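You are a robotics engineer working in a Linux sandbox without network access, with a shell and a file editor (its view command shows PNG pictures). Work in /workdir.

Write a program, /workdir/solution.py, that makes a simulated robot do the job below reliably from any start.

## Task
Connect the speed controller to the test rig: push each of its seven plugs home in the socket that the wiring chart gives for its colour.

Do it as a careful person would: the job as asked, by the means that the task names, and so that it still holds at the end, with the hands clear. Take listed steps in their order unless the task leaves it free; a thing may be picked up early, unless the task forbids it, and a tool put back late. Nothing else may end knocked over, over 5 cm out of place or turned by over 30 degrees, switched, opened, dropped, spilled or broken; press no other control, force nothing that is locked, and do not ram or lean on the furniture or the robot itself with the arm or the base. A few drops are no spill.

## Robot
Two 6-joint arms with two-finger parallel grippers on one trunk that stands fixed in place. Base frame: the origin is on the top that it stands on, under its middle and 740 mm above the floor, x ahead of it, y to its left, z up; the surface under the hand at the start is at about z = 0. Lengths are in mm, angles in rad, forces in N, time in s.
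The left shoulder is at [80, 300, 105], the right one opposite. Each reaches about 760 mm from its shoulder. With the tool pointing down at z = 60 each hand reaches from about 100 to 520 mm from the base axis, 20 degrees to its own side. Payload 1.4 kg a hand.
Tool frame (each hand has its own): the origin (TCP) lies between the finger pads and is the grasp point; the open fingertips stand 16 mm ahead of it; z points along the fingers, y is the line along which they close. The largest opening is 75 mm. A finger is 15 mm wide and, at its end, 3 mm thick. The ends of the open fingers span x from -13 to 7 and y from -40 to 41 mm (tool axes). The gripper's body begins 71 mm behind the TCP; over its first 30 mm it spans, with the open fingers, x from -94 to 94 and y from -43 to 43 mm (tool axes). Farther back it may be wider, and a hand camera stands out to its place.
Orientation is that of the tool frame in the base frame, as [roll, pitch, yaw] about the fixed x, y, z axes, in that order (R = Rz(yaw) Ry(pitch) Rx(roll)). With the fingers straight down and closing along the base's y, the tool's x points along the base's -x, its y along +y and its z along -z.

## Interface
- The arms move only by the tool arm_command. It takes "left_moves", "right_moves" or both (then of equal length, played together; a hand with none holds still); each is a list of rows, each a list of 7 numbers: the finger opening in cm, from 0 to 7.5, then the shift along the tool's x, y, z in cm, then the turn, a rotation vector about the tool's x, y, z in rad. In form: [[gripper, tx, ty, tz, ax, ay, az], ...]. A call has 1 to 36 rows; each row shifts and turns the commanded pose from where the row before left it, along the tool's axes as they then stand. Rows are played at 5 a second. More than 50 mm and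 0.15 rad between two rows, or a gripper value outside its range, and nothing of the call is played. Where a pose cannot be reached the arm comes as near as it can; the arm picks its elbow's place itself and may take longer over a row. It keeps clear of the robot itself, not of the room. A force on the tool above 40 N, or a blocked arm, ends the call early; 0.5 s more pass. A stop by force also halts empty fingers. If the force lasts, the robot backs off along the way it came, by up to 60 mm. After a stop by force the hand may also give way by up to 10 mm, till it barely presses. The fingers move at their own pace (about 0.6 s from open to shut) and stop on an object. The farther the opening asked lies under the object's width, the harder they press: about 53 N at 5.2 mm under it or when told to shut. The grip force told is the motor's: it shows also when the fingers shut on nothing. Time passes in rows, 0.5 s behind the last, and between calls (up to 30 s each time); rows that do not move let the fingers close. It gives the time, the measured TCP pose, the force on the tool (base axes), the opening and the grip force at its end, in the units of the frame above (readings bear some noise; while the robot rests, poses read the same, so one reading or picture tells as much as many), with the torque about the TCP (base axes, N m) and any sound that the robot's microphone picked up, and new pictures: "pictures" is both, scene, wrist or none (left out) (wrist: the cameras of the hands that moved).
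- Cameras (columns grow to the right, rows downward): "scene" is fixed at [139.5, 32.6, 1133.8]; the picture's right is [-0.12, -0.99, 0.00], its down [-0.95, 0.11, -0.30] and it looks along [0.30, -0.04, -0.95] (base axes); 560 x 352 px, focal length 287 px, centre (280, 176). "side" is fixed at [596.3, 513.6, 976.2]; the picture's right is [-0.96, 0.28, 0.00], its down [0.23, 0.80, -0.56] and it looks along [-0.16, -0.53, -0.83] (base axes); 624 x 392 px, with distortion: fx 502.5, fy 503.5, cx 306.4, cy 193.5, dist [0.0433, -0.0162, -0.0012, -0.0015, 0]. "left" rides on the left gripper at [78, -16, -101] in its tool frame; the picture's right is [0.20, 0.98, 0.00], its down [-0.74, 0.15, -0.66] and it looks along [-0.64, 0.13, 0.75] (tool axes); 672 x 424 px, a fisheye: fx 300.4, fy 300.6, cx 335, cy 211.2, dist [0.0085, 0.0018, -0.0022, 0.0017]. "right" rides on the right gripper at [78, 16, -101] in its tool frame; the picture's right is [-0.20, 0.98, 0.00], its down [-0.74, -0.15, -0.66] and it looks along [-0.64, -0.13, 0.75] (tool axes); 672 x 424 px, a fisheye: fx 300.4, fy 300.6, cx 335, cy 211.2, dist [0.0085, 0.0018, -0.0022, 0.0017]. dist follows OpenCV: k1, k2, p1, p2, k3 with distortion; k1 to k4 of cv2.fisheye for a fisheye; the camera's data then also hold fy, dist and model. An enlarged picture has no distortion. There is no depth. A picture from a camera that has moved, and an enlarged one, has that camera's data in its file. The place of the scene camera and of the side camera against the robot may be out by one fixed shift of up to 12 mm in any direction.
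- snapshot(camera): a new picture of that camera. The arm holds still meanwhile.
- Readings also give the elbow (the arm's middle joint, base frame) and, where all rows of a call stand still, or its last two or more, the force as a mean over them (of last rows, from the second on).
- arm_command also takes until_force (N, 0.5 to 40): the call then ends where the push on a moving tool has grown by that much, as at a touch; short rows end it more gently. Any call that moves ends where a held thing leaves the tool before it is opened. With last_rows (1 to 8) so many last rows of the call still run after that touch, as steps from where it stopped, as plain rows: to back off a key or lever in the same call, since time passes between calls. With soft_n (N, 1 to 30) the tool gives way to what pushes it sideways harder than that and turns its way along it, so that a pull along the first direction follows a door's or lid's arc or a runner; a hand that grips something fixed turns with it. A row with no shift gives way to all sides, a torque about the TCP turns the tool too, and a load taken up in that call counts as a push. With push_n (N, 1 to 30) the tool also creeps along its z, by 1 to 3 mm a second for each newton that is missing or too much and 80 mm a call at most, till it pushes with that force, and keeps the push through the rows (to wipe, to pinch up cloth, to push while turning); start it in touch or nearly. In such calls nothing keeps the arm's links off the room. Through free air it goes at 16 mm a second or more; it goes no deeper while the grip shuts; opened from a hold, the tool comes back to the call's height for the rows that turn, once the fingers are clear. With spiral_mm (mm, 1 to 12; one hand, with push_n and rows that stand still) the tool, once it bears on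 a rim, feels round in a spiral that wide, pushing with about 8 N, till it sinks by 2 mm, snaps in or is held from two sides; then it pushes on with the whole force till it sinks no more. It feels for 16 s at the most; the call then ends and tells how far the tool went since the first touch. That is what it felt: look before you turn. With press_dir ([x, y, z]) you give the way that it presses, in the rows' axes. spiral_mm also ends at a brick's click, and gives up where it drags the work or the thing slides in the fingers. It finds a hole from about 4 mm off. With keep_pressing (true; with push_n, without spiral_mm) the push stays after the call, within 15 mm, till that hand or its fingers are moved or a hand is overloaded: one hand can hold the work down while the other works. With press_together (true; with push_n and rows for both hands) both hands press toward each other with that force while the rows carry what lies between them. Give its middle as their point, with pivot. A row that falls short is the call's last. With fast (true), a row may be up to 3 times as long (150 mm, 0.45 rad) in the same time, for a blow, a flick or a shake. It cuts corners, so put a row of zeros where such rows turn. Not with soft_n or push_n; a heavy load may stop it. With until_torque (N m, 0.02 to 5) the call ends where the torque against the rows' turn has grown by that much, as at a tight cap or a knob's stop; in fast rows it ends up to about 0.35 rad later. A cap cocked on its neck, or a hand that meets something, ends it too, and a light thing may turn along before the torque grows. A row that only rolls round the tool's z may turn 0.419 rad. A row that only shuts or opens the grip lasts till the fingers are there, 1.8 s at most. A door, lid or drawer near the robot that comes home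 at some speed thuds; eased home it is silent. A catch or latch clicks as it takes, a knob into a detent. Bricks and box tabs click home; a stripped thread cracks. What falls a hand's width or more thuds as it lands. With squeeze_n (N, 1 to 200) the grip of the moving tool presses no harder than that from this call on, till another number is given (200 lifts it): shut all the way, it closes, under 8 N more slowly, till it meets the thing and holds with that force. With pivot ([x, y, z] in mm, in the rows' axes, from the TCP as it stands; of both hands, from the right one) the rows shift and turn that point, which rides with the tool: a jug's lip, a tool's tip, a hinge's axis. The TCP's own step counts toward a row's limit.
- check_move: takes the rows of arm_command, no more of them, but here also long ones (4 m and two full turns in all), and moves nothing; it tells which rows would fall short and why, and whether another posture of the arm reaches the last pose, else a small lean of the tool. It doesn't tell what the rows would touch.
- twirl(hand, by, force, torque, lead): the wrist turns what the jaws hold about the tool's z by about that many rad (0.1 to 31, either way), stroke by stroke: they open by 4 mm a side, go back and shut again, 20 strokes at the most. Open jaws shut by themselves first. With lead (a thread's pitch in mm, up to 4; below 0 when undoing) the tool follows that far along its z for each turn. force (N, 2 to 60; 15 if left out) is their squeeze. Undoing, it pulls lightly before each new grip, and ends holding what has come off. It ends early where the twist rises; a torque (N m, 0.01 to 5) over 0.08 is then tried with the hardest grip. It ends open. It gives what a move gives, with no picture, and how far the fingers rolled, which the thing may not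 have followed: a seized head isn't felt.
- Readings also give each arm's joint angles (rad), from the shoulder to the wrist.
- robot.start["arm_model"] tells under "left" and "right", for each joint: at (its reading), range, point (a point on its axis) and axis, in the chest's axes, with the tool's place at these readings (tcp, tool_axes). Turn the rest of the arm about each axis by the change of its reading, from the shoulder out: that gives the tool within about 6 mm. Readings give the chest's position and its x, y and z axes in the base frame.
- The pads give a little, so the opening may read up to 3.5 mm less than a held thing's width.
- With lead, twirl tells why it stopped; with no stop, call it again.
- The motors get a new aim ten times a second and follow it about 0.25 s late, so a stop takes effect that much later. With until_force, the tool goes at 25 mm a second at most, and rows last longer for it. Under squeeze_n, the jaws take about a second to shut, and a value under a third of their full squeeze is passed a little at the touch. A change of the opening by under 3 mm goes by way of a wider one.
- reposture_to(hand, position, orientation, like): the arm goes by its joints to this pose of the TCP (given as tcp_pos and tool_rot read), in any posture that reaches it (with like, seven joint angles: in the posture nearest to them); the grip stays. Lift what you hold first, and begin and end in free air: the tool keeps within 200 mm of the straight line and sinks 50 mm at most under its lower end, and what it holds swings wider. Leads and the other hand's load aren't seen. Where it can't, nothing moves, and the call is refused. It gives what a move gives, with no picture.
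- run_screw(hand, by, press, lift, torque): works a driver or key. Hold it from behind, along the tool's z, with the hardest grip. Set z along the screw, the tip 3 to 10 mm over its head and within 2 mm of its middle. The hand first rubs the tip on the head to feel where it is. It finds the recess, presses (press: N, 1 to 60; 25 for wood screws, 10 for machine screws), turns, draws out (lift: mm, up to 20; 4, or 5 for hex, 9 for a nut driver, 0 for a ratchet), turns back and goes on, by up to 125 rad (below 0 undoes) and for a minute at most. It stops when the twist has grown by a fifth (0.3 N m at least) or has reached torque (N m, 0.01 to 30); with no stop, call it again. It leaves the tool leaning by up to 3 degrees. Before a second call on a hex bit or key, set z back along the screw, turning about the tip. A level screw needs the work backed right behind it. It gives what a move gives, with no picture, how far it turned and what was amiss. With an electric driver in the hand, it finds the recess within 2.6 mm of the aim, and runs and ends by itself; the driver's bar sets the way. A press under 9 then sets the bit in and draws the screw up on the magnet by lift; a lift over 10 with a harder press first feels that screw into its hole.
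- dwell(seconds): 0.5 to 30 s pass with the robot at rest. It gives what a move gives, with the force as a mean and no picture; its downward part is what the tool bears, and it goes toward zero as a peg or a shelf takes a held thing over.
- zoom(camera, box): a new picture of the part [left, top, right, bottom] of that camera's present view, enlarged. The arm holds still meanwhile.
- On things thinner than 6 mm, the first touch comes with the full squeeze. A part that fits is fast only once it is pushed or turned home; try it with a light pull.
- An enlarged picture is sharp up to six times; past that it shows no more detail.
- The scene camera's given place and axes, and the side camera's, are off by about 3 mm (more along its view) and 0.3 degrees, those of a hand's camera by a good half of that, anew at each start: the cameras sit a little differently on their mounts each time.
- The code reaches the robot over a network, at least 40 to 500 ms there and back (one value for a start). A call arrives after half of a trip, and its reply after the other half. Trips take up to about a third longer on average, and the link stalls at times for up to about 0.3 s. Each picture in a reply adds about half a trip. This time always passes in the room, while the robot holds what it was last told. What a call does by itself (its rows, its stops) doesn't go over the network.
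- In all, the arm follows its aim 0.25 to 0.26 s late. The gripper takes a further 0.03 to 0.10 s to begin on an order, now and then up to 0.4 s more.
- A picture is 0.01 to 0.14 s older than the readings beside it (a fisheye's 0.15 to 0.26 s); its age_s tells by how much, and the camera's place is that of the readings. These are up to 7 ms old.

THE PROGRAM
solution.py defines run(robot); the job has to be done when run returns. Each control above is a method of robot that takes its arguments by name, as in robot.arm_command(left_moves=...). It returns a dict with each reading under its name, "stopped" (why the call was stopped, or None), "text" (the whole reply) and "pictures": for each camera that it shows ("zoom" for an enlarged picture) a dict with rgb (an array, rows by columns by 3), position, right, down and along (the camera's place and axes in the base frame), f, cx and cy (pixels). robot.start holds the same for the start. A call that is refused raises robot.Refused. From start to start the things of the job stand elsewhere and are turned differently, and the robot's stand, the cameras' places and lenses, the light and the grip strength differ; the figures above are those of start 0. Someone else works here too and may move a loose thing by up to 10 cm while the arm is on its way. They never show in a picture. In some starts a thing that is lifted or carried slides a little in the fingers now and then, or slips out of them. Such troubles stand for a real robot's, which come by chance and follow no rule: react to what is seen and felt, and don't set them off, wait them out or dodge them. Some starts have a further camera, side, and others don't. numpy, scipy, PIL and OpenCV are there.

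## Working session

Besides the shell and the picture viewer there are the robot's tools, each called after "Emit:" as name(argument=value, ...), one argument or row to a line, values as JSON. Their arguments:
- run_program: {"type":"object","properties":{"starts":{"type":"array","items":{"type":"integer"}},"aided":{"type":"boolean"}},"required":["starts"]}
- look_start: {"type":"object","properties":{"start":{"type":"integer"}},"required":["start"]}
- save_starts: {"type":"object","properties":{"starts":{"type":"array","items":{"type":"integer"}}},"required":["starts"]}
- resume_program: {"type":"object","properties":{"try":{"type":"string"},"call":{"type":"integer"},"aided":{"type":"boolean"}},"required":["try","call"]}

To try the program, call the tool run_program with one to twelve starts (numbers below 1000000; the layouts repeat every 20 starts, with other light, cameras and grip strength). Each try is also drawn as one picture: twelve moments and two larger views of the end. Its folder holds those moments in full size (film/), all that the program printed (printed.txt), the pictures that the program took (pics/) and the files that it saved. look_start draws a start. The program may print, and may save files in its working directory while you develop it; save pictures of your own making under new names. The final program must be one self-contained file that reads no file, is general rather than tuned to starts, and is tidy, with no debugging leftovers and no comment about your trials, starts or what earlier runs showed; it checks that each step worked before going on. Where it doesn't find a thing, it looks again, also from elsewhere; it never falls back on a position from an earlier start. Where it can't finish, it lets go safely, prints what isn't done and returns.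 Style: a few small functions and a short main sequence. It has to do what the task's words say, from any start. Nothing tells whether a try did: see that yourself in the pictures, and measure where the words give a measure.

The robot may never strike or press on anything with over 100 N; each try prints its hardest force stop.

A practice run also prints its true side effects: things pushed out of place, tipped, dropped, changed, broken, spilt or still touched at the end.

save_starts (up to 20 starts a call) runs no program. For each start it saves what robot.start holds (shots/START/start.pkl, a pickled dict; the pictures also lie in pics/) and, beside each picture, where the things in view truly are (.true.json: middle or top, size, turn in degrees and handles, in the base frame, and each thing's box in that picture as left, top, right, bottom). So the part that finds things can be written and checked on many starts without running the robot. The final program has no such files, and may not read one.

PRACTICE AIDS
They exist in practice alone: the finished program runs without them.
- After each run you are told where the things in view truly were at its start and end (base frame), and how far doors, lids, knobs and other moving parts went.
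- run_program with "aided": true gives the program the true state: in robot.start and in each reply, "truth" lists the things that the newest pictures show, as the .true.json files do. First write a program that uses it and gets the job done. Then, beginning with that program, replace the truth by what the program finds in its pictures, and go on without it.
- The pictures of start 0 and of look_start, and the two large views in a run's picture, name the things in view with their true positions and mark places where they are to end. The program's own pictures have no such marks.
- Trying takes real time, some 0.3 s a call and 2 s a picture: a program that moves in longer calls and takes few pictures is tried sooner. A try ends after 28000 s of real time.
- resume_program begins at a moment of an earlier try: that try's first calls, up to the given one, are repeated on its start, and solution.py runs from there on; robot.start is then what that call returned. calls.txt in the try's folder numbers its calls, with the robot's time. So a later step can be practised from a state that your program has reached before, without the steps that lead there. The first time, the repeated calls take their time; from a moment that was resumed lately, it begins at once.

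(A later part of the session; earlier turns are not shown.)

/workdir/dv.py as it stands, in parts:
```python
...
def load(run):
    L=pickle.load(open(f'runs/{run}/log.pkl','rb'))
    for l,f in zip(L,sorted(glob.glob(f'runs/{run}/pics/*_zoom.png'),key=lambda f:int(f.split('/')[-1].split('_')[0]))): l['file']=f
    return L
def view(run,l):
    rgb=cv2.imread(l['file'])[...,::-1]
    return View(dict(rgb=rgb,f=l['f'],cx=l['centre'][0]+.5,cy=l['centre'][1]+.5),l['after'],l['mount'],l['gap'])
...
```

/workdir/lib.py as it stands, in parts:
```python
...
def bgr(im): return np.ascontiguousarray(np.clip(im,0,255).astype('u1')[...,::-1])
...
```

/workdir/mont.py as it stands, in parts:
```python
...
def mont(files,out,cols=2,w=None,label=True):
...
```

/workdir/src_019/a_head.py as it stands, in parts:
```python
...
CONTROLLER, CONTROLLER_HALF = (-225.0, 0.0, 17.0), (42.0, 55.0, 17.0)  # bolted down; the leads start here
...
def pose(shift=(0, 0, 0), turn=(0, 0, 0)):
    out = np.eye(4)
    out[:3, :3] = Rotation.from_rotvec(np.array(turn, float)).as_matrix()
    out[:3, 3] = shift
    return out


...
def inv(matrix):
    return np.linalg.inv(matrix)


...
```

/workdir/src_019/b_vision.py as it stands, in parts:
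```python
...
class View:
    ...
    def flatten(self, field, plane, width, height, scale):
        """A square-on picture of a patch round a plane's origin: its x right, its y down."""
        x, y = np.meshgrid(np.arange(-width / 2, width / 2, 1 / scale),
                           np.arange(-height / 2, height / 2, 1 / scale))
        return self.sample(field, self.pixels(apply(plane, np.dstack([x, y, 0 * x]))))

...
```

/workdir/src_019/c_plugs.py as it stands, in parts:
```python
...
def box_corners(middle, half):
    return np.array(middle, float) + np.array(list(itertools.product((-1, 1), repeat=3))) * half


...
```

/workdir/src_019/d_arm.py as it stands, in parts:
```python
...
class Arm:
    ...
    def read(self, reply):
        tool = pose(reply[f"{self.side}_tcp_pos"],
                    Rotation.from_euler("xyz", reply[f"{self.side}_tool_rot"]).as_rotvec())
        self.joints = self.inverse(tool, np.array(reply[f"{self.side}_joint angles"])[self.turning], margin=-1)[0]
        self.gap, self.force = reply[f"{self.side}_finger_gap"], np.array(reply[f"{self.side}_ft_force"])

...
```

```bash
cd /workdir && awk '/see \[380\]/{f=1} f' runs/019_start71/notes.txt | cut -c1-180 | head -90; cat t_pics.py; cat dv.py; cat lib.py
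```

```text
    see [380] yellow 0.57 [ -22.2 -144.2    8.     0.  -171. ]
!! yellow the hand cannot get at it
    rig [384] 0.96 [-0.3  1.4 -0.3  0.1  0.1  0.1]
    see [384] yellow 0.58 [ -22.5 -144.     8.     0.1 -170.8]
== yellow subject yellow right blockers []
    rig [386] 0.96 [-0.8 -1.4 -0.5  0.1  0.   0.2]
    see [386] yellow 0.61 [ -22.6 -143.5    8.     0.  -171.9]
!! yellow the hand cannot get at it
    rig [390] 0.95 [ 0.3  1.3 -0.7  0.1  0.1  0. ]
    see [390] yellow 0.57 [ -29.4 -145.5    8.    -0.    16.1]
== yellow subject yellow right blockers []
    rig [392] 0.96 [-0.1  0.3 -0.2  0.   0.  -0. ]
    see [392] yellow 0.58 [ -22.1 -144.1    7.9    0.  -172.2]
!! yellow the hand cannot get at it
    rig [396] 0.96 [-0.4  0.3 -0.4 -0.   0.1 -0.1]
    see [396] yellow 0.59 [ -22.5 -144.     8.     0.  -172.6]
== yellow subject yellow right blockers []
    rig [398] 0.96 [-0.5 -0.6 -0.5 -0.   0.   0.2]
    see [398] yellow 0.58 [ -22.4 -143.6    7.9    0.1 -171.1]
!! yellow the hand cannot get at it
    rig [402] 0.95 [-0.8 -0.1 -0.4  0.1  0.1  0. ]
    see [402] yellow 0.58 [ -29.5 -145.5    8.1   -0.    15.6]
== yellow subject yellow right blockers []
    rig [404] 0.96 [ 0.3  0.8 -0.6 -0.1  0.1 -0.1]
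    see [404] yellow 0.6 [ -22.2 -144.2    8.     0.  -171.2]
!! yellow the hand cannot get at it
    rig [408] 0.95 [-0.2  0.3 -0.3  0.   0.1  0.1]
    see [408] yellow 0.58 [ -22.4 -144.1    8.     0.  -171. ]
== yellow subject yellow right blockers []
    rig [410] 0.96 [-0.8 -0.7 -0.4  0.   0.1  0.1]
    see [410] yellow 0.57 [ -29.5 -145.1    8.    -0.    16.1]
    rig [412] 0.88 [ 0.2 -0.  -0.5  0.  -0.   0.1]
    plug [412] 0.53 [-1.6 -0.6  0.1  0.1  0.6  1.1] opening 36
    closed 20.1 [-1.1 -2.1 -1.8  0.6 -0.1 -0. ]
    carried [-0.1 -0.1 -0.7] gap 20.1
    in hand [421] 1.02/0.59 [-0.1  0.1 -2.9  2.1] gap 20.1
    rig [422] 0.97 [ 0.7  0.6  0.5 -0.   0.1 -0.1]
    in hand [425] 0.57/0.54 [ 1.   0.1 -3.4  2.1] gap 20.1
    rig [426] 0.98 [-0.   0.1 -0.3  0.   0.   0.1]
    tip [-14.2  -0.7   0.4] 4
    press [-11.   0.   0.] (1, 2, 2) tip [-10.4  -1.3   1.9] [-2.8 -0.2  0.3]
    press [-11.    0.9  -1.3] (1, 2, 2) tip [-9.6 -0.3  0.4] [-2.  -0.8 -0.5]
    press [-8.   1.2 -1.6] (3, 4, 4) tip [-6.7 -0.6  0.3] [-5.6 -0.4 -0.4]
    press [-6.   1.6 -1.8] (5, 6, 6, 6) tip [-4.4 -0.7  0.6] [-7.4 -0.6 -0.6]
    press [0 0 0] (15.0, 15.0, 0) tip [-4.9 -0.6 -0.3] [-3.3 -1.2  0.4]
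    press [0 0 0] (18.0, 18.0, 0) tip [-4.9 -0.3 -0.3] [-2.3  0.5 -1.9]
    press [0 0 0] (21.0, 21.0, 0) tip [-3.8 -0.3 -0. ] [ 0.9  0.5 -0.2]
    press [-3.8 -0.3 -0. ] (-4.0, -4.0) tip [-6.2  1.6 -0.8] [5.3 0.4 1.2]
    press [-3.8 -0.3 -0. ] (0, 0) tip [-4.3 -0.7 -0.1] [-3.4 -1.  -0.3]
    press [0 0 0] (8, 8, 0, 0) tip [-4.1 -0.9  0.1] [-0.5 -0.8  0.8]
    rig [445] 0.82 [ 0.3 -0.6  0.  -0.1  0.1  0.1]
  check [445] yellow 0.96/0.74 [-5.7 -0.2  0. ]
    rig [447] 0.81 [ 0.5  1.2 -0.6  0.  -0.  -0.1]
  check [447] yellow 1.00/0.68 [-5.7 -0.2  0. ]
    closed 20.0 [-0.1  0.5  0.6  0.  -0.2  0.1]
  *[450] 724s  heard: snap
    press [0 0 0] (15.0, 15.0, 0) tip [-0.3 -0.2 -0.4] [-1.3 -1.1  1.3]
    press [-0.3 -0.2 -0.4] (-4.0, -4.0) tip [-1.7  1.6 -1. ] [3.7 0.2 2.7]
    press [-0.3 -0.2 -0.4] (0, 0) tip [-0.3 -0.4 -0.4] [-1.   0.2  1.4]
    press [0 0 0] (8, 8, 0, 0) tip [-0.4  0.3 -0.1] [-1.5 -0.9  0.1]
    rig [458] 0.94 [ 0.8 -0.2  0.8  0.   0.3 -0. ]
  check [458] yellow 0.94/0.85 [-0.9 -0.7 -0. ]
    rig [460] 0.93 [ 0.   0.8 -1.1  0.  -0.1  0.1]
  check [460] purple 0.71/0.64 [-0.6  2.1 -0. ]
    rig [462] 0.88 [ 0.   0.8 -0.3  0.   0.1  0. ]
  check [462] purple 0.74/0.71 [-0.7  2.1 -0. ]
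    closed 20.1 [ 1.   0.4  1.1 -0.4  0.2 -0.3]
    press [0 0 0] (15.0, 15.0, 0) tip [ 0.2  1.1 -1.3] [ 0.1 -0.1  0.5]
    press [ 0.2  1.1 -1.3] (-4.0, -4.0) tip [-1.1  1.2 -2.2] [1.  0.1 0.8]
    press [ 0.2  1.1 -1.3] (0, 0) tip [ 0.4  0.6 -1.7] [-3.8 -1.   0.1]
    press [0 0 0] (8, 8, 0, 0) tip [ 0.4  0.1 -1.4] [0.7 0.8 0.2]
    rig [472] 0.92 [ 0.3 -0.7 -0.3  0.   0.   0.2]
  check [472] purple 0.67/1.00 [ 0.1 -0.3  0. ]
    rig [474] 0.93 [ 0.2 -0.   0.  -0.1  0.1 -0.1]
  check [474] yellow 0.91/0.78 [-0.8 -0.5 -0. ]
    rig [476] 0.96 [ 0.1 -0.3  0.4  0.1  0.  -0. ]
  check [476] green 0.63/1.00 [-0.4 -0.1  0. ]
    rig [479] 0.98 [ 0.1  1.6  0.1 -0.3  0.3 -0. ]
  check [479] red 0.88/0.89 [-0.9  0.1 -0. ]
    rig [481] 0.97 [ 0.6 -1.7 -0.3  0.1  0.1  0.2]
  check [481] orange 1.00/1.00 [-0. -0.  0.]
    rig [483] 0.98 [ 0.2 -0.5 -0.5  0.1  0.  -0. ]
  check [483] blue 0.82/0.96 [0.1 0.4 0. ]
    rig [485] 0.97 [ 0.8 -0.7  0.  -0.1  0.1 -0.1]
  check [485] white 1.01/1.00 [-0.2  0.   0. ]
from dv import *
# t_pics.py RUN:n,n,n RUN:n ...
ims=[]
for a in sys.argv[1:]:
    run,ns=a.split(':');L=load(run)
    for n in ns.split(','): ims.append(draw(run,min(L,key=lambda l:abs(l['n']-int(n)))))
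ims=[cv2.resize(i,(440,int(440*i.shape[0]/i.shape[1])),interpolation=cv2.INTER_AREA)[:400] for i in ims]
mont.mont(ims,'v/a.png',3)
from lib import *
def load(run):
    L=pickle.load(open(f'runs/{run}/log.pkl','rb'))
    for l,f in zip(L,sorted(glob.glob(f'runs/{run}/pics/*_zoom.png'),key=lambda f:int(f.split('/')[-1].split('_')[0]))): l['file']=f
    return L
def view(run,l):
    rgb=cv2.imread(l['file'])[...,::-1]
    return View(dict(rgb=rgb,f=l['f'],cx=l['centre'][0]+.5,cy=l['centre'][1]+.5),l['after'],l['mount'],l['gap'])
def draw(run,l):
    v=view(run,l);im=cv2.imread(l['file'])[...,::-1].copy();N=l['notes']
    X=apply(inv(l['after']),rig_model(())[1][0]);dots(im,v.pixels(X[X[:,2]>20]),(0,255,0),1)
    for c,p,held in N.get('plugs',()):
        up=np.eye(3)[np.argmax(abs((l['after']@p)[2,:3]))]
        dots(im,v.pixels(apply(p,rear_outline(p,26)[0] if held else plug_outline(p,c)[0])),(0,255,255),1.3)
    for f,e,s in N.get('tips',()): cv2.polylines(im,[cv2.convexHull(v.pixels(apply(f,e)).astype('i'))],True,(255,0,0))
    cv2.putText(im,'%d %s %s'%(l['n'],l['side'][0],l['fn'][-1]),(5,25),0,.9,(255,255,0),2)
    return bgr(im)
if __name__=='__main__':
    run=sys.argv[1];L=load(run);a=sys.argv[4:]
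    sel=[l for l in L if not a or any((int(x.split('-')[0])<=l['n']<=int(x.split('-')[-1])) if x[0].isdigit() else x in l['fn'][-1] for x in a)]
    mont.mont([draw(run,l) for l in sel],'v/a.png',int(sys.argv[2]),int(sys.argv[3]))
import glob,pickle,mont,time,json,sys,os
for _f in sorted(glob.glob('/workdir/src/[a-y]_*.py')): exec(compile(open(_f).read(),_f,'exec'))
np.set_printoptions(precision=2,suppress=True,linewidth=190)
def rdpose(o,h): return pose(o[h+'_tcp_pos'],Rotation.from_euler('xyz',o[h+'_tool_rot']).as_rotvec())
def campose(c):
    T=np.eye(4);T[:3,:3]=Rotation.from_matrix(np.array([c['right'],c['down'],c['along']]).T).as_matrix();T[:3,3]=c['position'];return T

def tw(T): t=twist(T);t[3:]=np.degrees(t[3:]);return t
def dots(im,uv,col=(255,0,0),r=1):
    for p in uv:
        if abs(p).max()<3000: cv2.circle(im,(int(p[0]*8),int(p[1]*8)),int(8*r),col,-1,cv2.LINE_AA,3)
def bgr(im): return np.ascontiguousarray(np.clip(im,0,255).astype('u1')[...,::-1])
cv2.setNumThreads(1)
def note(*a): pass
```

```bash
cd /workdir && python t_pics.py 019_start71:166,168,177,181,187,197,201,210,227,231,244,329,333,351,368,372
```

```text
(no output)
```

View /workdir/v/a.png

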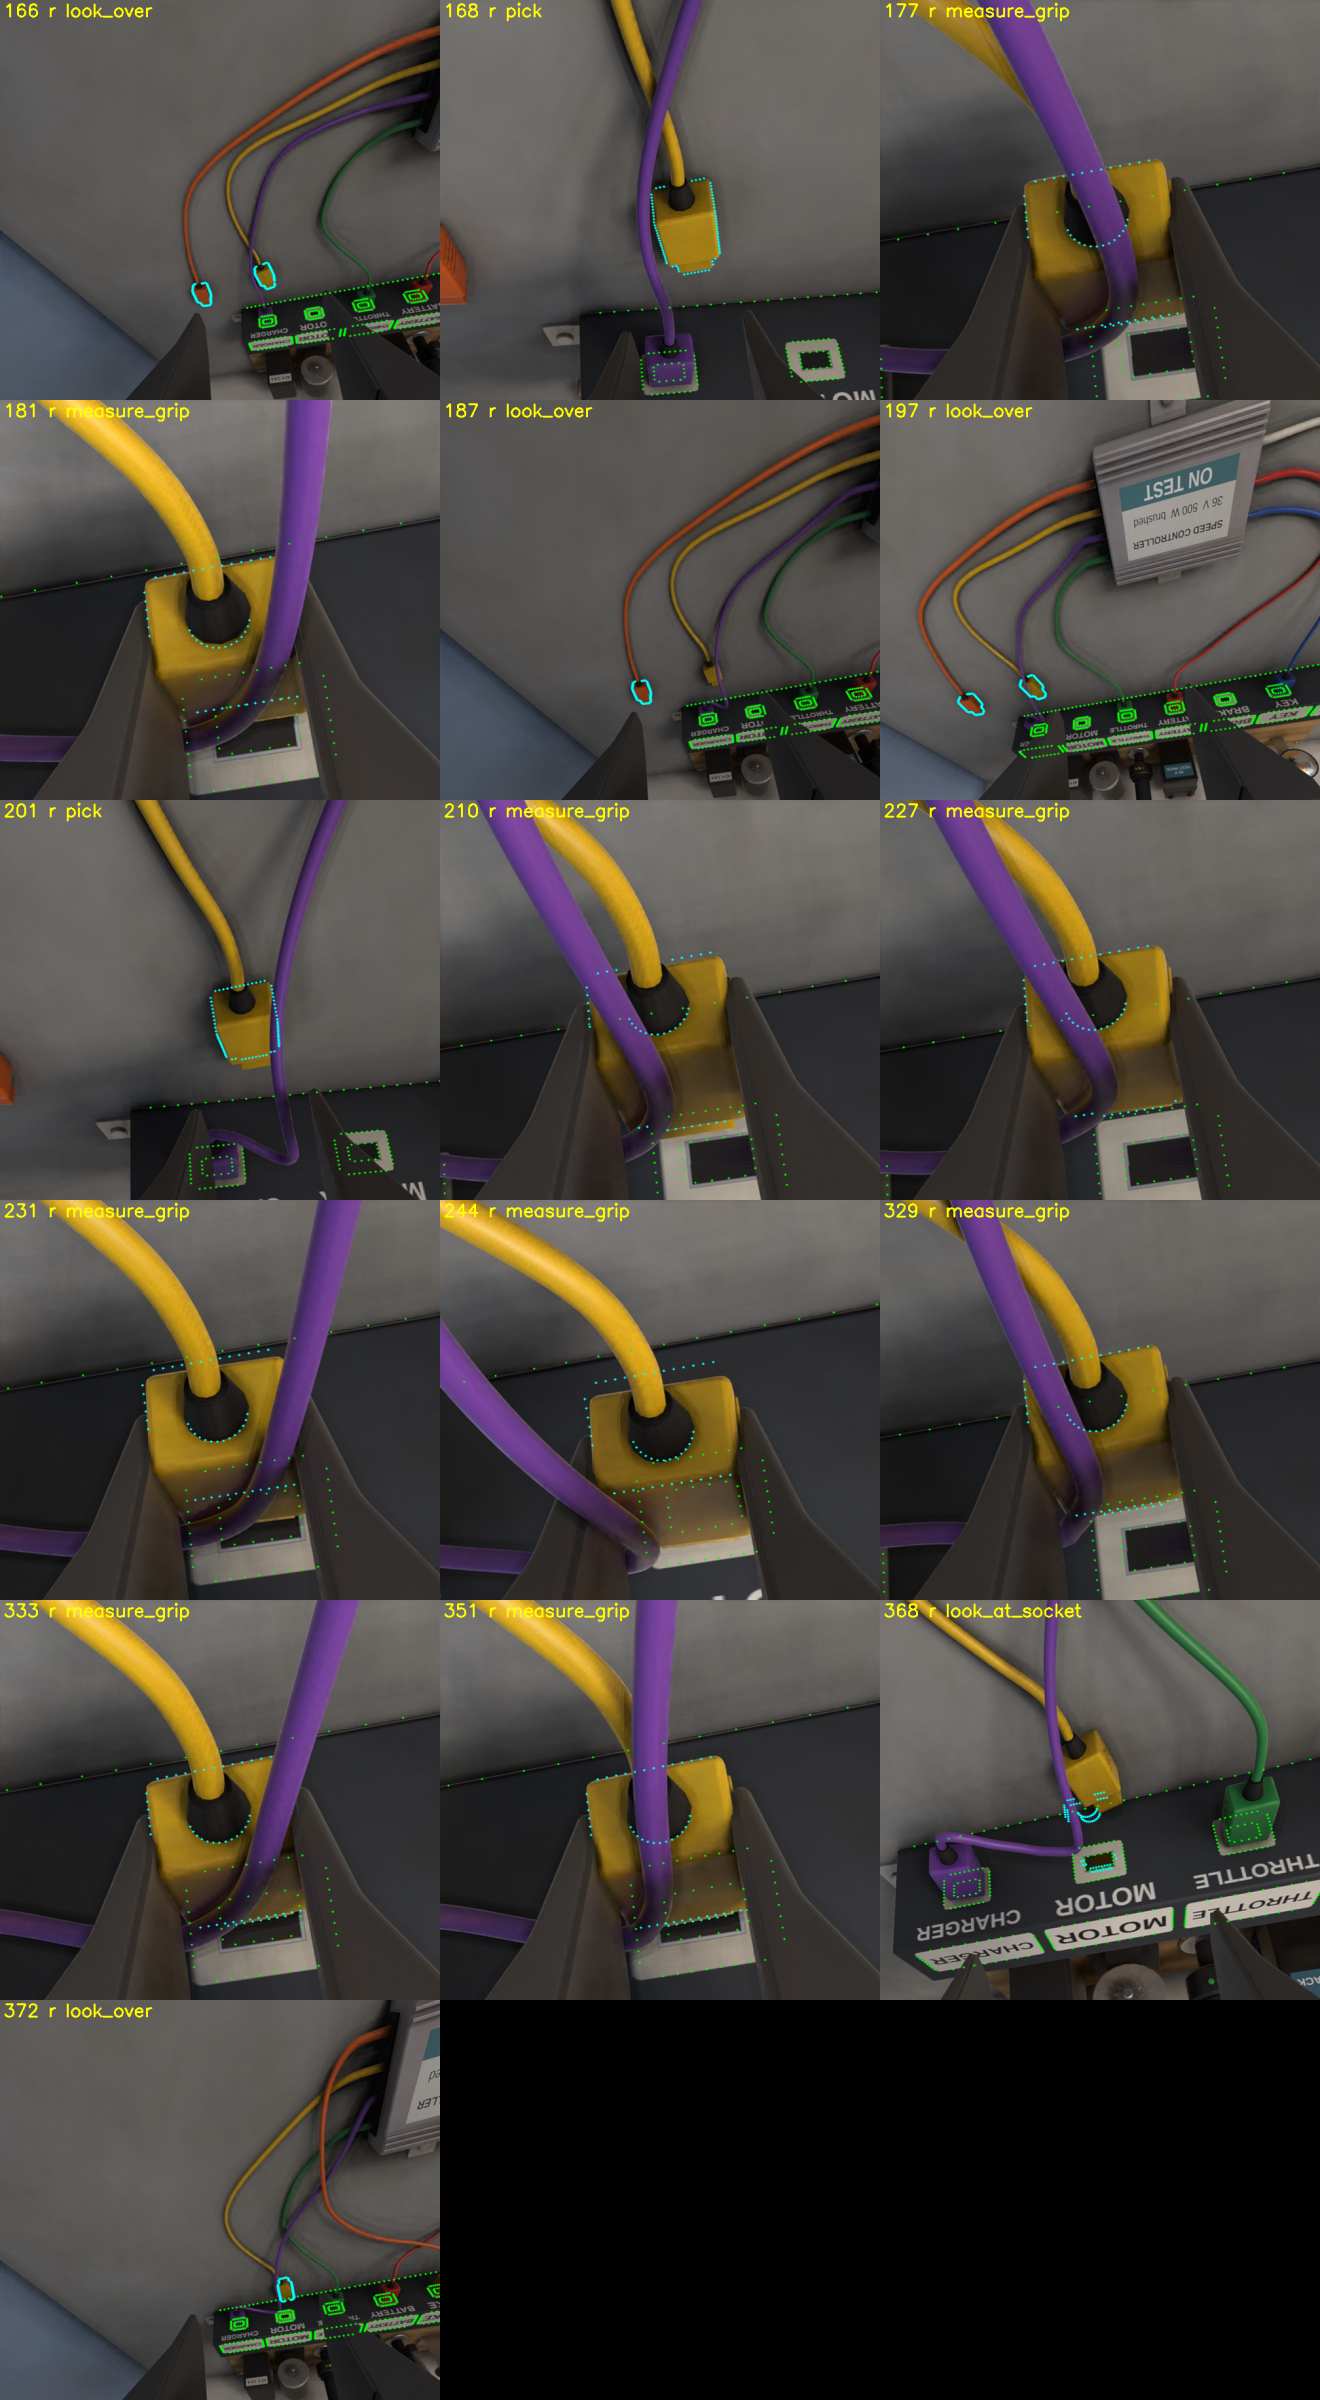

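```bash
cd /workdir && awk '/== purple subject yellow/{f=1} /== green/{f=0} f' runs/019_start71/notes.txt | cut -c1-180 | head -60; echo; grep -h -A12 "== purple subject yellow" runs/019_*/notes.txt | grep "spot"; echo; for r in runs/019_start105 runs/019_start77; do grep -B8 -A3 '!!' $r/notes.txt | cut -c1-150; done
```

```text
== purple subject yellow right blockers ['yellow']
    rig [93] 1.00 [-0.8 -0.3 -0.4 -0.3 -0.1  0.1]
    see [93] purple 0.83 [-109.7 -138.2    7.8   -0.1   97.8]
    see [93] yellow 0.65 [-121.2 -243.4    8.     0.1    0.2]
    see [93] orange 0.8 [ -58.5 -316.4    8.     0.1   -2.4]
    spot [ -55 -180    8] wish [-121.5 -243. ] room [[23.  25.2 26.5 23.4]]
    rig [95] 1.00 [ 3.2 -1.  -0.4 -0.2 -0.7 -0.3]
    plug [95] 0.76 [ 0.2  0.4  0.1  0.1  0.6 -1.5] opening 36
    closed 20.3 [ 0.3 -0.6  0.5  0.3  0.1  0.2]
    carried [ 0.4 -0.2  0.3] gap 20.3
    rig [105] 1.00 [-2.  -0.7 -0.5  0.   0.1  0.1]
    see [105] purple 0.86 [-109.8 -138.4    7.9   -0.   100.3]
    see [105] yellow 0.71 [ -53.6 -180.7    7.9    0.     9.3]
    see [105] orange 0.82 [ -58.9 -316.2    8.1    0.1   -4.7]
    see [105] green 0.64 [-119.7  -51.2    7.8   -0.1   85.2]
== purple subject purple right blockers []
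    rig [107] 1.00 [-0.1  0.8 -0.1  0.   0.1 -0. ]
    see [107] purple 0.86 [-109.6 -138.6    7.9   -0.   100.3]
    see [107] yellow 0.75 [ -53.2 -180.9    7.9    0.1    9.5]
    see [107] orange 0.8 [ -58.8 -316.1    8.     0.1   -5.7]
    see [107] green 0.7 [-119.5  -51.3    7.9   -0.1   85.5]
    rig [109] 0.93 [ 0.3 -0.2 -0.4  0.1  0.4 -0. ]
    plug [109] 0.66 [1.8 0.8 0.1 0.3 0.  0.4] opening 36
    closed 20.1 [-0.3  1.5  0.7 -0.1  0.1  0.5]
    carried [-0.4 -0.1  0.3] gap 20.1
    in hand [115] 0.73/0.73 [ 0.4 -0.3  0.6 -0.8] gap 20.1
    rig [116] 0.94 [ 0.9  1.2 -0.3 -0.2  0.1 -0. ]
    in hand [119] 0.77/0.84 [ 0.1 -0.3  0.5  0.1] gap 20.1
    rig [120] 0.96 [ 0.6 -0.8 -0.1  0.1  0.1  0.1]
    tip [-14.4  -0.5  -1.7] 4
    press [-11.   0.   0.] (1, 2, 2) tip [-10.   -1.4   1.5] [-3.7 -0.3  0. ]
    press [-11.    1.   -1.1] (1, 2, 2) tip [-10.1  -1.2   1.3] [-3.2  0.2 -0.2]
    press [-8.   1.9 -2. ] (3, 4, 4) tip [-6.1 -0.2 -0.3] [-5.6 -1.  -1.2]
  *[128] 221s  heard: snap
    press [0 0 0] (15.0, 15.0, 0) tip [ 0.8  0.7 -0.8] [1.3 1.  0. ]
    press [ 0.8  0.7 -0.8] (-4.0, -4.0) tip [-0.1  1.3 -1.8] [ 3.1 -0.3  0.8]
    press [ 0.8  0.7 -0.8] (0, 0) tip [ 1.2 -1.  -0.9] [0.3 0.9 0.3]
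    press [0 0 0] (8, 8, 0, 0) tip [ 1.1 -0.6 -0.8] [-0.7 -0.1 -1.3]

    spot [ -50 -190    8] wish [ -70.6 -247.1] room [[13.9 17.  18.3 18.1]]
    spot [-155 -260    8] wish [ -90.7 -233.2] room [[32.1 30.6 27.2 25. ]]
    spot [ -55 -180    8] wish [-121.5 -243. ] room [[23.  25.2 26.5 23.4]]
    spot [ -50 -175    8] wish [ -60.2 -222.1] room [[24.9 28.4 29.  27.1]]
    spot [-115 -260    8] wish [ -71.4 -243. ] room [[23.4 23.6 24.8 24.3]]
    spot [-150 -245    8] wish [ -72.3 -219.1] room [[45.4 40.6 34.4 24.6]]
    spot [-125 -250    8] wish [ -48.1 -211. ] room [[32.2 29.  25.8 23.7]]
    spot [-160 -265    8] wish [ -66.7 -250.3] room [[18.8 22.5 22.8 22. ]]
    spot [-150 -175    8] wish [ -70.4 -247.4] room [[27.6 27.3 27.3 27.7]]
    spot [-165 -235    8] wish [ -84.7 -230.7] room [[41.2 36.2 31.5 25.2]]
    spot [-155 -245    8] wish [ -64.5 -198.5] room [[35.8 31.6 27.6 24.8]]

    rig [168] 0.99 [-0.5 -0.2 -0.3 -0.1 -0.1  0.1]
    see [168] yellow 0.76 [ -58.6 -202.1    8.     0.    23.8]
    see [168] orange 0.85 [ -99.5 -285.5    8.1    0.1    1.6]
    rig [170] 0.98 [ 0.4  1.2 -0.3 -0.  -0.3 -0.1]
    plug [170] 0.84 [-0.7  1.2  0.5  0.1  0.3 -2.1] opening 29
    closed 20.3 [-4.7 -1.8 -2.3  0.1 -0.5  0.2]
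    carried [-0.1 -0.3 -0.1] gap 19.9
    in hand [175] 1.13/0.53 [-1.8  0.6 -6.5  2.3] gap 19.9
!! yellow it does not sit well in the fingers
    carried [-1.2  0.1  3. ] gap 19.8
    rig [181] 0.99 [-0.5 -0.3 -0.4 -0.1 -0.1  0.1]
    see [181] yellow 0.79 [ -50.3 -187.4    8.     0.1   14.3]
    see [115] orange 0.87 [-108.4 -304.1    8.1   -0.1   -6.1]
    see [115] green 0.84 [-158.   -44.8    7.9   -0.1   83.1]
    see [115] red 0.86 [-47.2  89.4   8.   -0.  -99.7]
    rig [117] 0.95 [ 0.8 -1.5  0.6  0.3  0.5 -0.3]
    plug [117] 0.7 [ 2.2  0.8 -0.4  0.1  0.2  0.3] opening 29
    closed 19.9 [-4.6 -0.2 -4.5  0.5 -0.7 -0.6]
    carried [ 0.1 -0.3 -0.3] gap 20.2
    in hand [121] 0.76/0.75 [-3.3 -0.3 -6.8  2.3] gap 20.2
!! green it does not sit well in the fingers
    carried [ 0.7 -0.7  4.1] gap 20.2
    rig [127] 1.00 [ 0.2  0.4  0.8 -0.1 -0.   0.1]
    see [127] yellow 0.88 [-148.8 -246.6    8.2   -0.     3.3]
```

```bash
cd /workdir && cat t_spot.py; ls; diff src_016/e_plan.py src/e_plan.py
```

```text
from dv import *
import re
class R:
    Refused=RuntimeError
    def __init__(s,n): s.start=pickle.load(open(f'shots/{n}/start.pkl','rb'))
def mkjob(start):
    n=start%20;job=Job(R(n))
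    fx={5:390,9:440}.get(n,490);y0={2:70,7:70,8:70,6:-30,19:-30}.get(n,20)
    for a in job.arms: a.bench=pose((fx,y0,0))
    job.wiring=dict(blue=5,green=2,orange=4,purple=0,red=3,white=6,yellow=1)
    return job
def cases(run):
    start=int(run.split('start')[1]);job=mkjob(start);L={l['n']:l for l in load(run)};last=None;rooms=(l for l in L.values() if 'room' in l['notes'])
    for line in open(f'runs/{run}/notes.txt'):
        w=line.replace('[',' ').replace(']',' ').split()
        if not w: continue
        if w[0]=="!!": return
        if w[0]=='see':
            if not w[1].isdigit(): w.insert(1,'0')
            last=int(w[1]);v=list(map(float,w[4:]));job.lying[w[2]]=level(v[:3],v[4]);job.first_y.setdefault(w[2],v[1])
        if w[0]=='==': main,subj,side=w[1],w[3],w[4]
        if 'snap' in line and main in job.lying: job.home.add(main);job.lying.pop(main)
        if w[0]=='spot': yield job,main,subj,side,view(run,next(rooms)),list(map(float,w[1:4]))
if __name__=='__main__':
    ims=[]
    for run in sorted(os.path.basename(d) for p in sys.argv[2:] for d in glob.glob(f'runs/{p}*')):
        for job,main,subj,side,v,old in cases(run):
            if subj!=sys.argv[1]: continue
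            arm=job.arms[side=='right']
            try:
                if main==subj:
                    able=job.inserters(subj);spot=free_spot(job,v,subj,relay_place(job,subj,able[0]),[arm,able[0]])
                else: spot=free_spot(job,v,subj,job.lying[subj],[arm],main)
            except Setback as e: print(run,e);continue
            print(run,subj,job.lying[subj][:2,3].round(),'old',old[:2],'new',spot[:2,3])
            cy=job.lying[subj][1,3]*.8 if main!=subj else 0
            P=inv(v.camera)@pose((-110,cy,4))@pose(turn=(0,0,-np.pi/2))@pose(turn=(np.pi,0,0))
            im=np.clip(v.flatten(v.rgb,P,320,260,1)*1.3,0,255).astype('u1').copy()
            px=lambda p:np.c_[160-(p[:,1]-cy),130-(p[:,0]+110)]
            cv2.polylines(im,[cv2.convexHull(px(apply(spot,box_corners((2,0,0),(23,10.5,0)))).astype('i'))],True,(0,255,255),1)
            if main!=subj: dots(im,px(lead_course(job,main)),(255,0,255),1)
            cv2.putText(im,run,(3,12),0,.4,(255,255,255),1);ims.append(bgr(im))
    mont.mont(ims,'v/a.png',4)
__pycache__
build.sh
dv.py
ed.py
exp1.py
exp2.py
fitgeo.py
fitplug.py
geo.pkl
kin.py
lib.py
mont.py
obs.pkl
pics
runs
shots
solution.py
src
src_013
src_014
src_016
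src_019
start0
t1.py
t_bad.py
t_cal.py
t_chart.py
t_corr.py
t_ctl.py
t_det.py
t_dip.py
t_elbow.py
t_elbow2.py
t_elbow3.py
t_find.py
t_h2.py
t_h3.py
t_hand.py
t_home.py
t_hue.py
t_lay.py
t_moved.py
t_notes.py
t_one.py
t_pics.py
t_plug.py
t_plug2.py
t_push.py
t_reach.py
t_rig.py
t_sc.py
t_spot.py
t_stretch.py
t_wall.py
t_white.py
v
vt.py
37,38c37,45
< def hand_clearance(job, colour, tool, opening):
<     """How far the hand stays from the rig, what stands behind it, the wall and the other plugs."""
---
> def obstacles(job, colour, seated, tail=TAIL):
>     """Boxes round the rig, what stands behind it, the controller, the wall and the other plugs."""
>     return ([(pose((125, 0, 0)), (125, RIG_HALF, RIG_TOP)), (pose((125 + RIG_DEPTH, 0, 0)), (125, RIG_HALF, 170)),
>              (pose(CONTROLLER), CONTROLLER_HALF), (pose((0, SIDE_WALL - 200, 0)), (999, 220, 999))]
>             + [(job.seat(other), (BODY_FRONT + tail, 11, 8)) for other in COLOURS if other in seated]
>             + [(at @ pose((2, 0, 0)), (23, 11, 8)) for other, at in job.lying.items() if other != colour])
> 
> 
> def hand_clearance(tool, opening, boxes):
42,45d48
<     boxes = [(pose((125, 0, 0)), (125, RIG_HALF, RIG_TOP)), (pose((125 + RIG_DEPTH, 0, 0)), (125, RIG_HALF, 170)),
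<              (pose((0, SIDE_WALL - 200, 0)), (999, 220, 999))]
<     boxes += [(job.seat(other), (32, 11, 8)) for other in job.home - {colour}]
<     boxes += [(at @ pose((2, 0, 0)), (23, 11, 8)) for other, at in job.lying.items() if other != colour]
50c53
< def plan_grip(job, arm, colour, plug):
---
> def clear_grip(arm, plug, boxes, margin=3.0, retry=0):
53,56c56,59
<     for lean, opening in itertools.product((0, 10, -10, 20, -20), (36, 29)):
<         lift = opening / 2 * np.sin(np.radians(abs(lean)))
<         tool = upright @ pose((0, 0, lift), (np.radians(lean), 0, 0)) @ GRIP
<         if (hand_clearance(job, colour, tool, opening) > 3 and arm.reaches(tool)
---
>     leans = np.radians([*np.roll((0, 10, -10), -retry), 20, -20])
>     for lean, opening in itertools.product(leans, (36, 29)):
>         tool = upright @ pose((0, 0, opening / 2 * np.sin(abs(lean))), (lean, -0.6 * plug[2, 0], 0)) @ GRIP
>         if (hand_clearance(tool, opening, boxes) > margin and arm.reaches(tool)
61a65,70
> def plan_grip(job, arm, colour, plug):
>     """A grip that keeps clear of everything, else one that may brush the leads of seated plugs."""
>     return (clear_grip(arm, plug, obstacles(job, colour, job.home), retry=job.setbacks[colour] // 2)
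>             or clear_grip(arm, plug, obstacles(job, colour, job.home, tail=0), margin=1.5))
> 
> 
141a151
>             + 8 * sum(np.maximum(ARM_ROOM - arm.stretch(spots), 0) for arm in arms)
143a154
>     boxes = obstacles(job, colour, {*job.home, makes_way_for})
146c157
<         if all(arm.stretch(place) > ARM_ROOM and plan_grip(job, arm, colour, place) for arm in arms):
---
>         if all(clear_grip(arm, place, boxes) for arm in arms):
```

```bash
cd /workdir && cat > t_park.py <<'E'
import glob,re,sys,numpy as np
for f in sorted(glob.glob('runs/01[2-9]*/notes.txt')+glob.glob('runs/02*/notes.txt')):
    L=open(f).read().split('\n');cur=None
    for i,l in enumerate(L):
        if l.startswith('=='): w=l.split();main,subj=w[1],w[3]
        if l.startswith('    spot') and main!=subj and subj==sys.argv[1]:
            spot=re.findall(r'-?\d+\.?\d*',l)
            sees=[];bad=0;started=False
            for m in L[i:]:
                w=m.replace('[',' ').replace(']',' ').split()
                if w[:1]==['see'] and subj in w and not started: k=w.index(subj);sees.append(np.array(list(map(float,w[k+2:k+4]))))
                if w[:2]==['closed'] : pass
                if w[:1]==['!!'] and w[1]==subj: bad+=1
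                if w[:2]==['==',subj]: seen_own=True
                if w[:1]==['plug'] and 'seen_own' in globals() and seen_own: started=True
            seen_own=False
            print(f[5:-10],main,'from',spot[3:5],'to',spot[:2],'room',min(map(float,spot[5:])) if spot[5:] else '', 'moved %.0f'%np.linalg.norm(sees[-1]-sees[0]) if sees else '', 'BAD %d'%bad if bad else '')
E
python t_park.py yellow; cat t_ctl.py
```

```text
012_start21 purple from ['-116.2', '-223.5'] to ['-165', '-250'] room 26.8 moved 0 
012_start24 purple from ['-76.', '-234.7'] to ['-75', '-330'] room 27.9 moved 2 
012_start29 purple from ['-64.7', '-198.9'] to ['-85', '-265'] room 27.2 moved 0 
012_start30 purple from ['-89.8', '-232.3'] to ['-145', '-255'] room 26.9 moved 0 
013_start22 purple from ['-66.6', '-250.5'] to ['-110', '-175'] room 28.8 moved 1 
013_start25 purple from ['-70.2', '-247.6'] to ['-75', '-340'] room 29.7 moved 1 BAD 12
013_start27 purple from ['-51.3', '-219.8'] to ['-90', '-160'] room 25.4 moved 0 
013_start28 purple from ['-53.2', '-210.5'] to ['-110', '-255'] room 26.5 moved 0 
013_start31 purple from ['-121.7', '-243.'] to ['-140', '-345'] room 27.5 moved 1 
013_start33 purple from ['-71.7', '-243.1'] to ['-155', '-260'] room 27.3 moved 0 
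013_start35 purple from ['-79.5', '-246.2'] to ['-170', '-245'] room 28.2 moved 0 
013_start36 purple from ['-109.8', '-238.4'] to ['-120', '-175'] room 27.9 moved 3 
013_start37 purple from ['-71.3', '-219.9'] to ['-115', '-260'] room 26.6 moved 1 
013_start38 purple from ['-48.2', '-211.2'] to ['-145', '-250'] room 27.4 moved 0 
013_start39 purple from ['-62.', '-251.5'] to ['-110', '-285'] room 26.0 moved 0 
014_start40 purple from ['-122.5', '-232.'] to ['-160', '-235'] room 25.3 moved 0 
014_start41 purple from ['-115.7', '-223.'] to ['-175', '-255'] room 21.5 moved 0 
014_start42 purple from ['-66.7', '-250.3'] to ['-155', '-265'] room 20.0 moved 0 
014_start43 purple from ['-87.1', '-240.3'] to ['-175', '-245'] room 25.0 moved 1 
014_start44 purple from ['-74.9', '-234.9'] to ['-170', '-250'] room 17.2 moved 1 
014_start45 purple from ['-70.4', '-247.8'] to ['-175', '-260'] room 21.7 moved 0 
014_start46 purple from ['-85.5', '-230.3'] to ['-135', '-240'] room 24.2 moved 0 
014_start47 purple from ['-51.4', '-220.'] to ['-175', '-240'] room 23.2 moved 0 
014_start48 purple from ['-53.2', '-210.4'] to ['-130', '-250'] room 27.1 moved 0 
014_start49 purple from ['-65.2', '-198.2'] to ['-150', '-245'] room 24.1 moved 0 
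014_start50 purple from ['-90.7', '-233.2'] to ['-165', '-255'] room 24.3 moved 0 
014_start51 purple from ['-121.6', '-243.1'] to ['-160', '-250'] room 19.0 moved 0 
015_start0 purple from ['-121.6', '-232.1'] to ['-175', '-225'] room 21.7 moved 1 BAD 11
015_start2 purple from ['-66.8', '-250.3'] to ['-155', '-265'] room 20.0 moved 0 
015_start4 purple from ['-75.', '-234.9'] to ['-60', '-90'] room 26.0 moved 1 
015_start5 purple from ['-70.6', '-247.3'] to ['-170', '-260'] room 21.7 moved 1 
015_start6 purple from ['-85.7', '-230.5'] to ['-135', '-240'] room 24.0 moved 1 BAD 3
015_start7 purple from ['-51.3', '-220.'] to ['-175', '-240'] room 22.5 moved 1 
016_start52 purple from ['-60.3', '-222.1'] to ['-50', '-180'] room 20.5 moved 12 
016_start53 purple from ['-71.6', '-243.2'] to ['-175', '-255'] room 25.1 moved 0 
016_start55 purple from ['-79.8', '-246.1'] to ['-165', '-240'] room 24.9 moved 1 
016_start56 purple from ['-110.', '-238.4'] to ['-120', '-175'] room 28.6 moved 3 
016_start57 purple from ['-72.1', '-219.'] to ['-150', '-240'] room 25.3 moved 1 
016_start58 purple from ['-48.3', '-211.'] to ['-125', '-250'] room 24.1 moved 0 
016_start59 purple from ['-61.8', '-251.4'] to ['-130', '-280'] room 24.6 moved 1 
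016_start62 purple from ['-66.6', '-250.3'] to ['-120', '-265'] room 22.0 moved 0 
016_start65 purple from ['-70.2', '-247.6'] to ['-50', '-195'] room 11.5 moved 13 BAD 22
016_start66 purple from ['-85.8', '-230.3'] to ['-175', '-225'] room 22.2 moved 1 
016_start69 purple from ['-65.2', '-198.2'] to ['-150', '-245'] room 24.1 moved 0 
017_start65 purple from ['-70.7', '-247.2'] to ['-150', '-260'] room 19.3 moved 0 BAD 4
018_start25 purple from ['-70.2', '-247.6'] to ['-50', '-190'] room 12.7 moved 13 
018_start29 purple from ['-65.2', '-198.3'] to ['-150', '-245'] room 23.9 moved 0 
018_start3 purple from ['-88.4', '-238.9'] to ['-175', '-265'] room 23.7 moved 0 
018_start65 purple from ['-70.4', '-172.5'] to ['-50', '-225'] room 25.1 moved 1 
019_start105 purple from ['-70.6', '-247.1'] to ['-50', '-190'] room 13.9 moved 15 BAD 1
019_start70 purple from ['-90.7', '-233.2'] to ['-155', '-260'] room 25.0 moved 0 
019_start71 purple from ['-121.5', '-243.'] to ['-55', '-180'] room 23.0 moved 39 BAD 9
019_start72 purple from ['-60.2', '-222.1'] to ['-50', '-175'] room 24.9 moved 21 
019_start73 purple from ['-71.4', '-243.'] to ['-115', '-260'] room 23.4 moved 0 
019_start77 purple from ['-72.3', '-219.1'] to ['-150', '-245'] room 24.6 moved 0 
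019_start78 purple from ['-48.1', '-211.'] to ['-125', '-250'] room 23.7 moved 1 
019_start82 purple from ['-66.7', '-250.3'] to ['-160', '-265'] room 18.8 moved 0 
019_start85 purple from ['-70.4', '-247.4'] to ['-150', '-175'] room 27.3 moved 0 
019_start86 purple from ['-84.7', '-230.7'] to ['-165', '-235'] room 25.2 moved 0 
019_start89 purple from ['-64.5', '-198.5'] to ['-155', '-245'] room 24.8 moved 0 
from dv import *
ims=[]
for run,n in (('016_start54',45),('016_start59',111),('016_start65',73),('016_start66',157)):
    L=load(run);l=min(L,key=lambda l:abs(l['n']-n));v=view(run,l);im=np.clip(v.rgb,0,255).astype('u1').copy()
    mid,half=eval(sys.argv[1])
    P=box_corners(mid,half)
    dots(im,v.pixels(apply(inv(v.camera),P[P[:,2]<1])),(255,0,0),3);dots(im,v.pixels(apply(inv(v.camera),P[P[:,2]>1])),(0,255,0),3)
    ims.append(bgr(im))
mont.mont(ims,'v/a.png',2,600)
```

```bash
cd /workdir && python t_spot.py yellow 019
```

```text
019_start105 yellow [ -70. -248.] old [-50.0, -190.0] new [ -50. -190.]
019_start70 yellow [ -90. -233.] old [-155.0, -260.0] new [-155. -260.]
019_start71 yellow [-121. -243.] old [-55.0, -180.0] new [ -55. -180.]
019_start73 yellow [ -71. -243.] old [-115.0, -260.0] new [-125. -260.]
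019_start77 yellow [ -72. -219.] old [-150.0, -245.0] new [-150. -245.]
019_start78 yellow [ -48. -211.] old [-125.0, -250.0] new [-130. -250.]
019_start82 yellow [ -67. -250.] old [-160.0, -265.0] new [-160. -265.]
019_start85 yellow [ -70. -248.] old [-150.0, -175.0] new [ -50. -190.]
019_start86 yellow [ -85. -231.] old [-165.0, -235.0] new [-165. -235.]
019_start89 yellow [ -64. -198.] old [-155.0, -245.0] new [-155. -245.]
```

```bash
cd /workdir && python t_park.py red | awk '{print $1,$4,$5,$7,$8,$10,$12,$13,$14}' | tail -36 | column -c 200; cat > t_ctl2.py <<'E'
from dv import *
ims=[]
for run,n in (('019_start72',49),('019_start71',197),('019_start72',31),('019_start85',45)):
    L=load(run);l=min(L,key=lambda l:abs(l['n']-n));v=view(run,l)
    for z in (0,34):
        P=inv(v.camera)@pose((-205,0,z))@pose(turn=(0,0,-np.pi/2))@pose(turn=(np.pi,0,0))
        im=np.clip(v.flatten(v.rgb,P,170,150,2.5)*1.3,0,255).astype('u1').copy()
        px=lambda p:2.5*np.c_[85-p[:,1],75-(p[:,0]+205)]
        cv2.polylines(im,[cv2.convexHull(px(box_corners(CONTROLLER,CONTROLLER_HALF)).astype('i'))],True,(0,255,255),1)
        ims.append(bgr(im))
mont.mont(ims,'v/a.png',4)
E
python t_ctl2.py
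```

```text
bash: column: command not found
```

View /workdir/v/a.png

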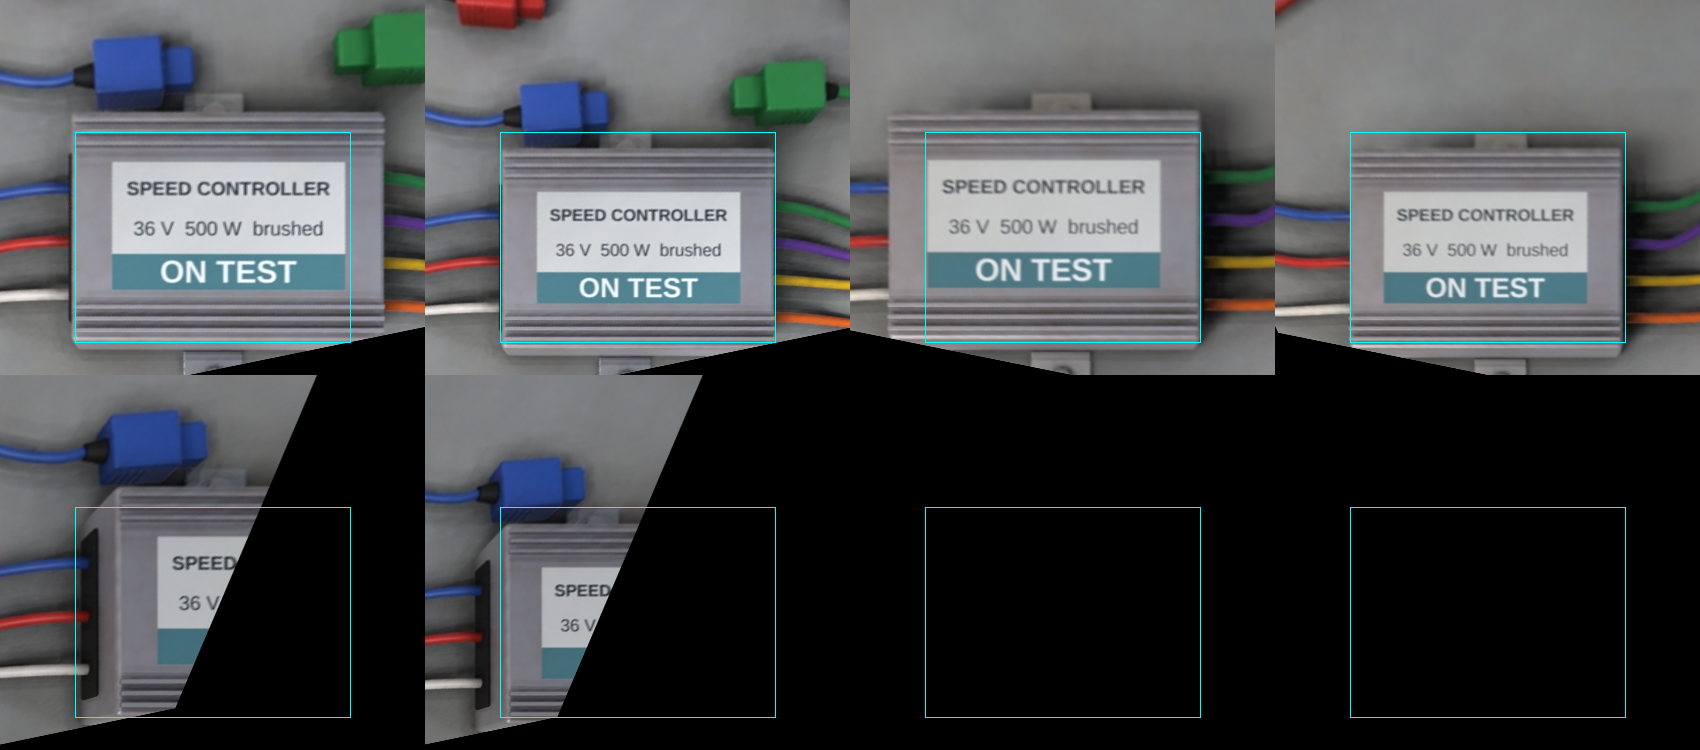

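```bash
cd /workdir && python t_park.py red | tail -40 | tr -d "',[]" | awk '{print $1,$4,$5,$7,$8,$10,$12,$13,$14}' | paste - -; for c in blue green purple white orange; do python t_park.py $c | tail -5; done
```

```text
014_start45 -95.6 137.9 -75 85 24.7 0  	014_start46 -37.5 111.2 -50 85 25.9 0  
014_start47 -98.3 118.3 -110 75 24.4 0  	014_start48 -99.1 154.7 -75 80 24.0 0  
014_start49 -34.1 120.7 -55 85 26.1 0  	014_start50 -97.9 142.9 -75 80 24.0 0  
015_start0 -111.4 103.1 -75 75 25.6 0  	015_start2 -80.1 120.3 -85 85 27.1 0 BAD 3
015_start5 -95.4 138. -75 85 24.7 12 BAD 1	015_start6 -37.5 111.4 -60 80 24.0 0  
015_start7 -98.3 118.3 -110 75 24.5 0  	016_start52 -109.3 122.8 -110 60 24.6 0  
016_start53 -98.9 138. -55 85 23.7 0  	016_start54 -78.4 132.1 -60 80 24.9 0 BAD 22
016_start55 -108.2 149.2 -70 80 24.9 0  	016_start56 -91.2 134.7 -85 55 27.5 0  
016_start57 -34.4 133.4 -50 85 27.5 0  	016_start58 -35. 119.9 -55 80 25.0 0  
016_start59 -75.4 138.4 -50 90 23.9 0  	016_start62 -79.9 120.3 -85 85 27.1 0  
016_start65 -95.5 137.7 -75 85 24.7 0  	016_start66 -37.3 111.2 -60 80 23.9 0  
016_start69 -34.3 120.6 -55 85 27.2 0  	017_start54 -78.4 132.1 -60 80 24.9 0  
017_start65 -95.4 137.6 -90 85 24.6 0  	018_start25 -95.2 138.1 -90 85 24.6 0  
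018_start29 -33.9 120.6 -55 85 27.2 0  	018_start3 -85.3 100.6 -50 80 26.1 0  
018_start65 -95.2 212.9 -95 160 24.0 0  	019_start105 -95.5 137.8 -75 85 24.6 0  
019_start70 -97.7 143. -65 85 24.2 0  	019_start72 -109.4 122.9 -110 60 24.6 1  
019_start73 -98.9 138.1 -55 85 23.6 0  	019_start74 -78.5 132. -60 80 24.9 0  
019_start77 -34.7 133.8 -50 85 27.5 0  	019_start78 -35. 119.8 -50 80 26.0 0  
019_start82 -79.9 120.4 -85 85 27.1 0  	019_start85 -95.3 138. -90 85 24.7 0  
019_start86 -37.3 111.2 -60 85 23.9 0  	019_start89 -34.1 120.6 -55 85 26.1 0  
019_start72 red from ['-162.7', '34.4'] to ['-130', '-35'] room 25.8 moved 1 BAD 18
019_start72 orange from ['-162.7', '34.1'] to ['-170', '90'] room 25.3 moved 0 BAD 17
012_start24 yellow from ['-108.', '-278.1'] to ['-75', '-275'] room 24.6 moved 0 
015_start0 purple from ['-106.', '-276.1'] to ['-120', '-190'] room 27.9 moved 45 BAD 9
```

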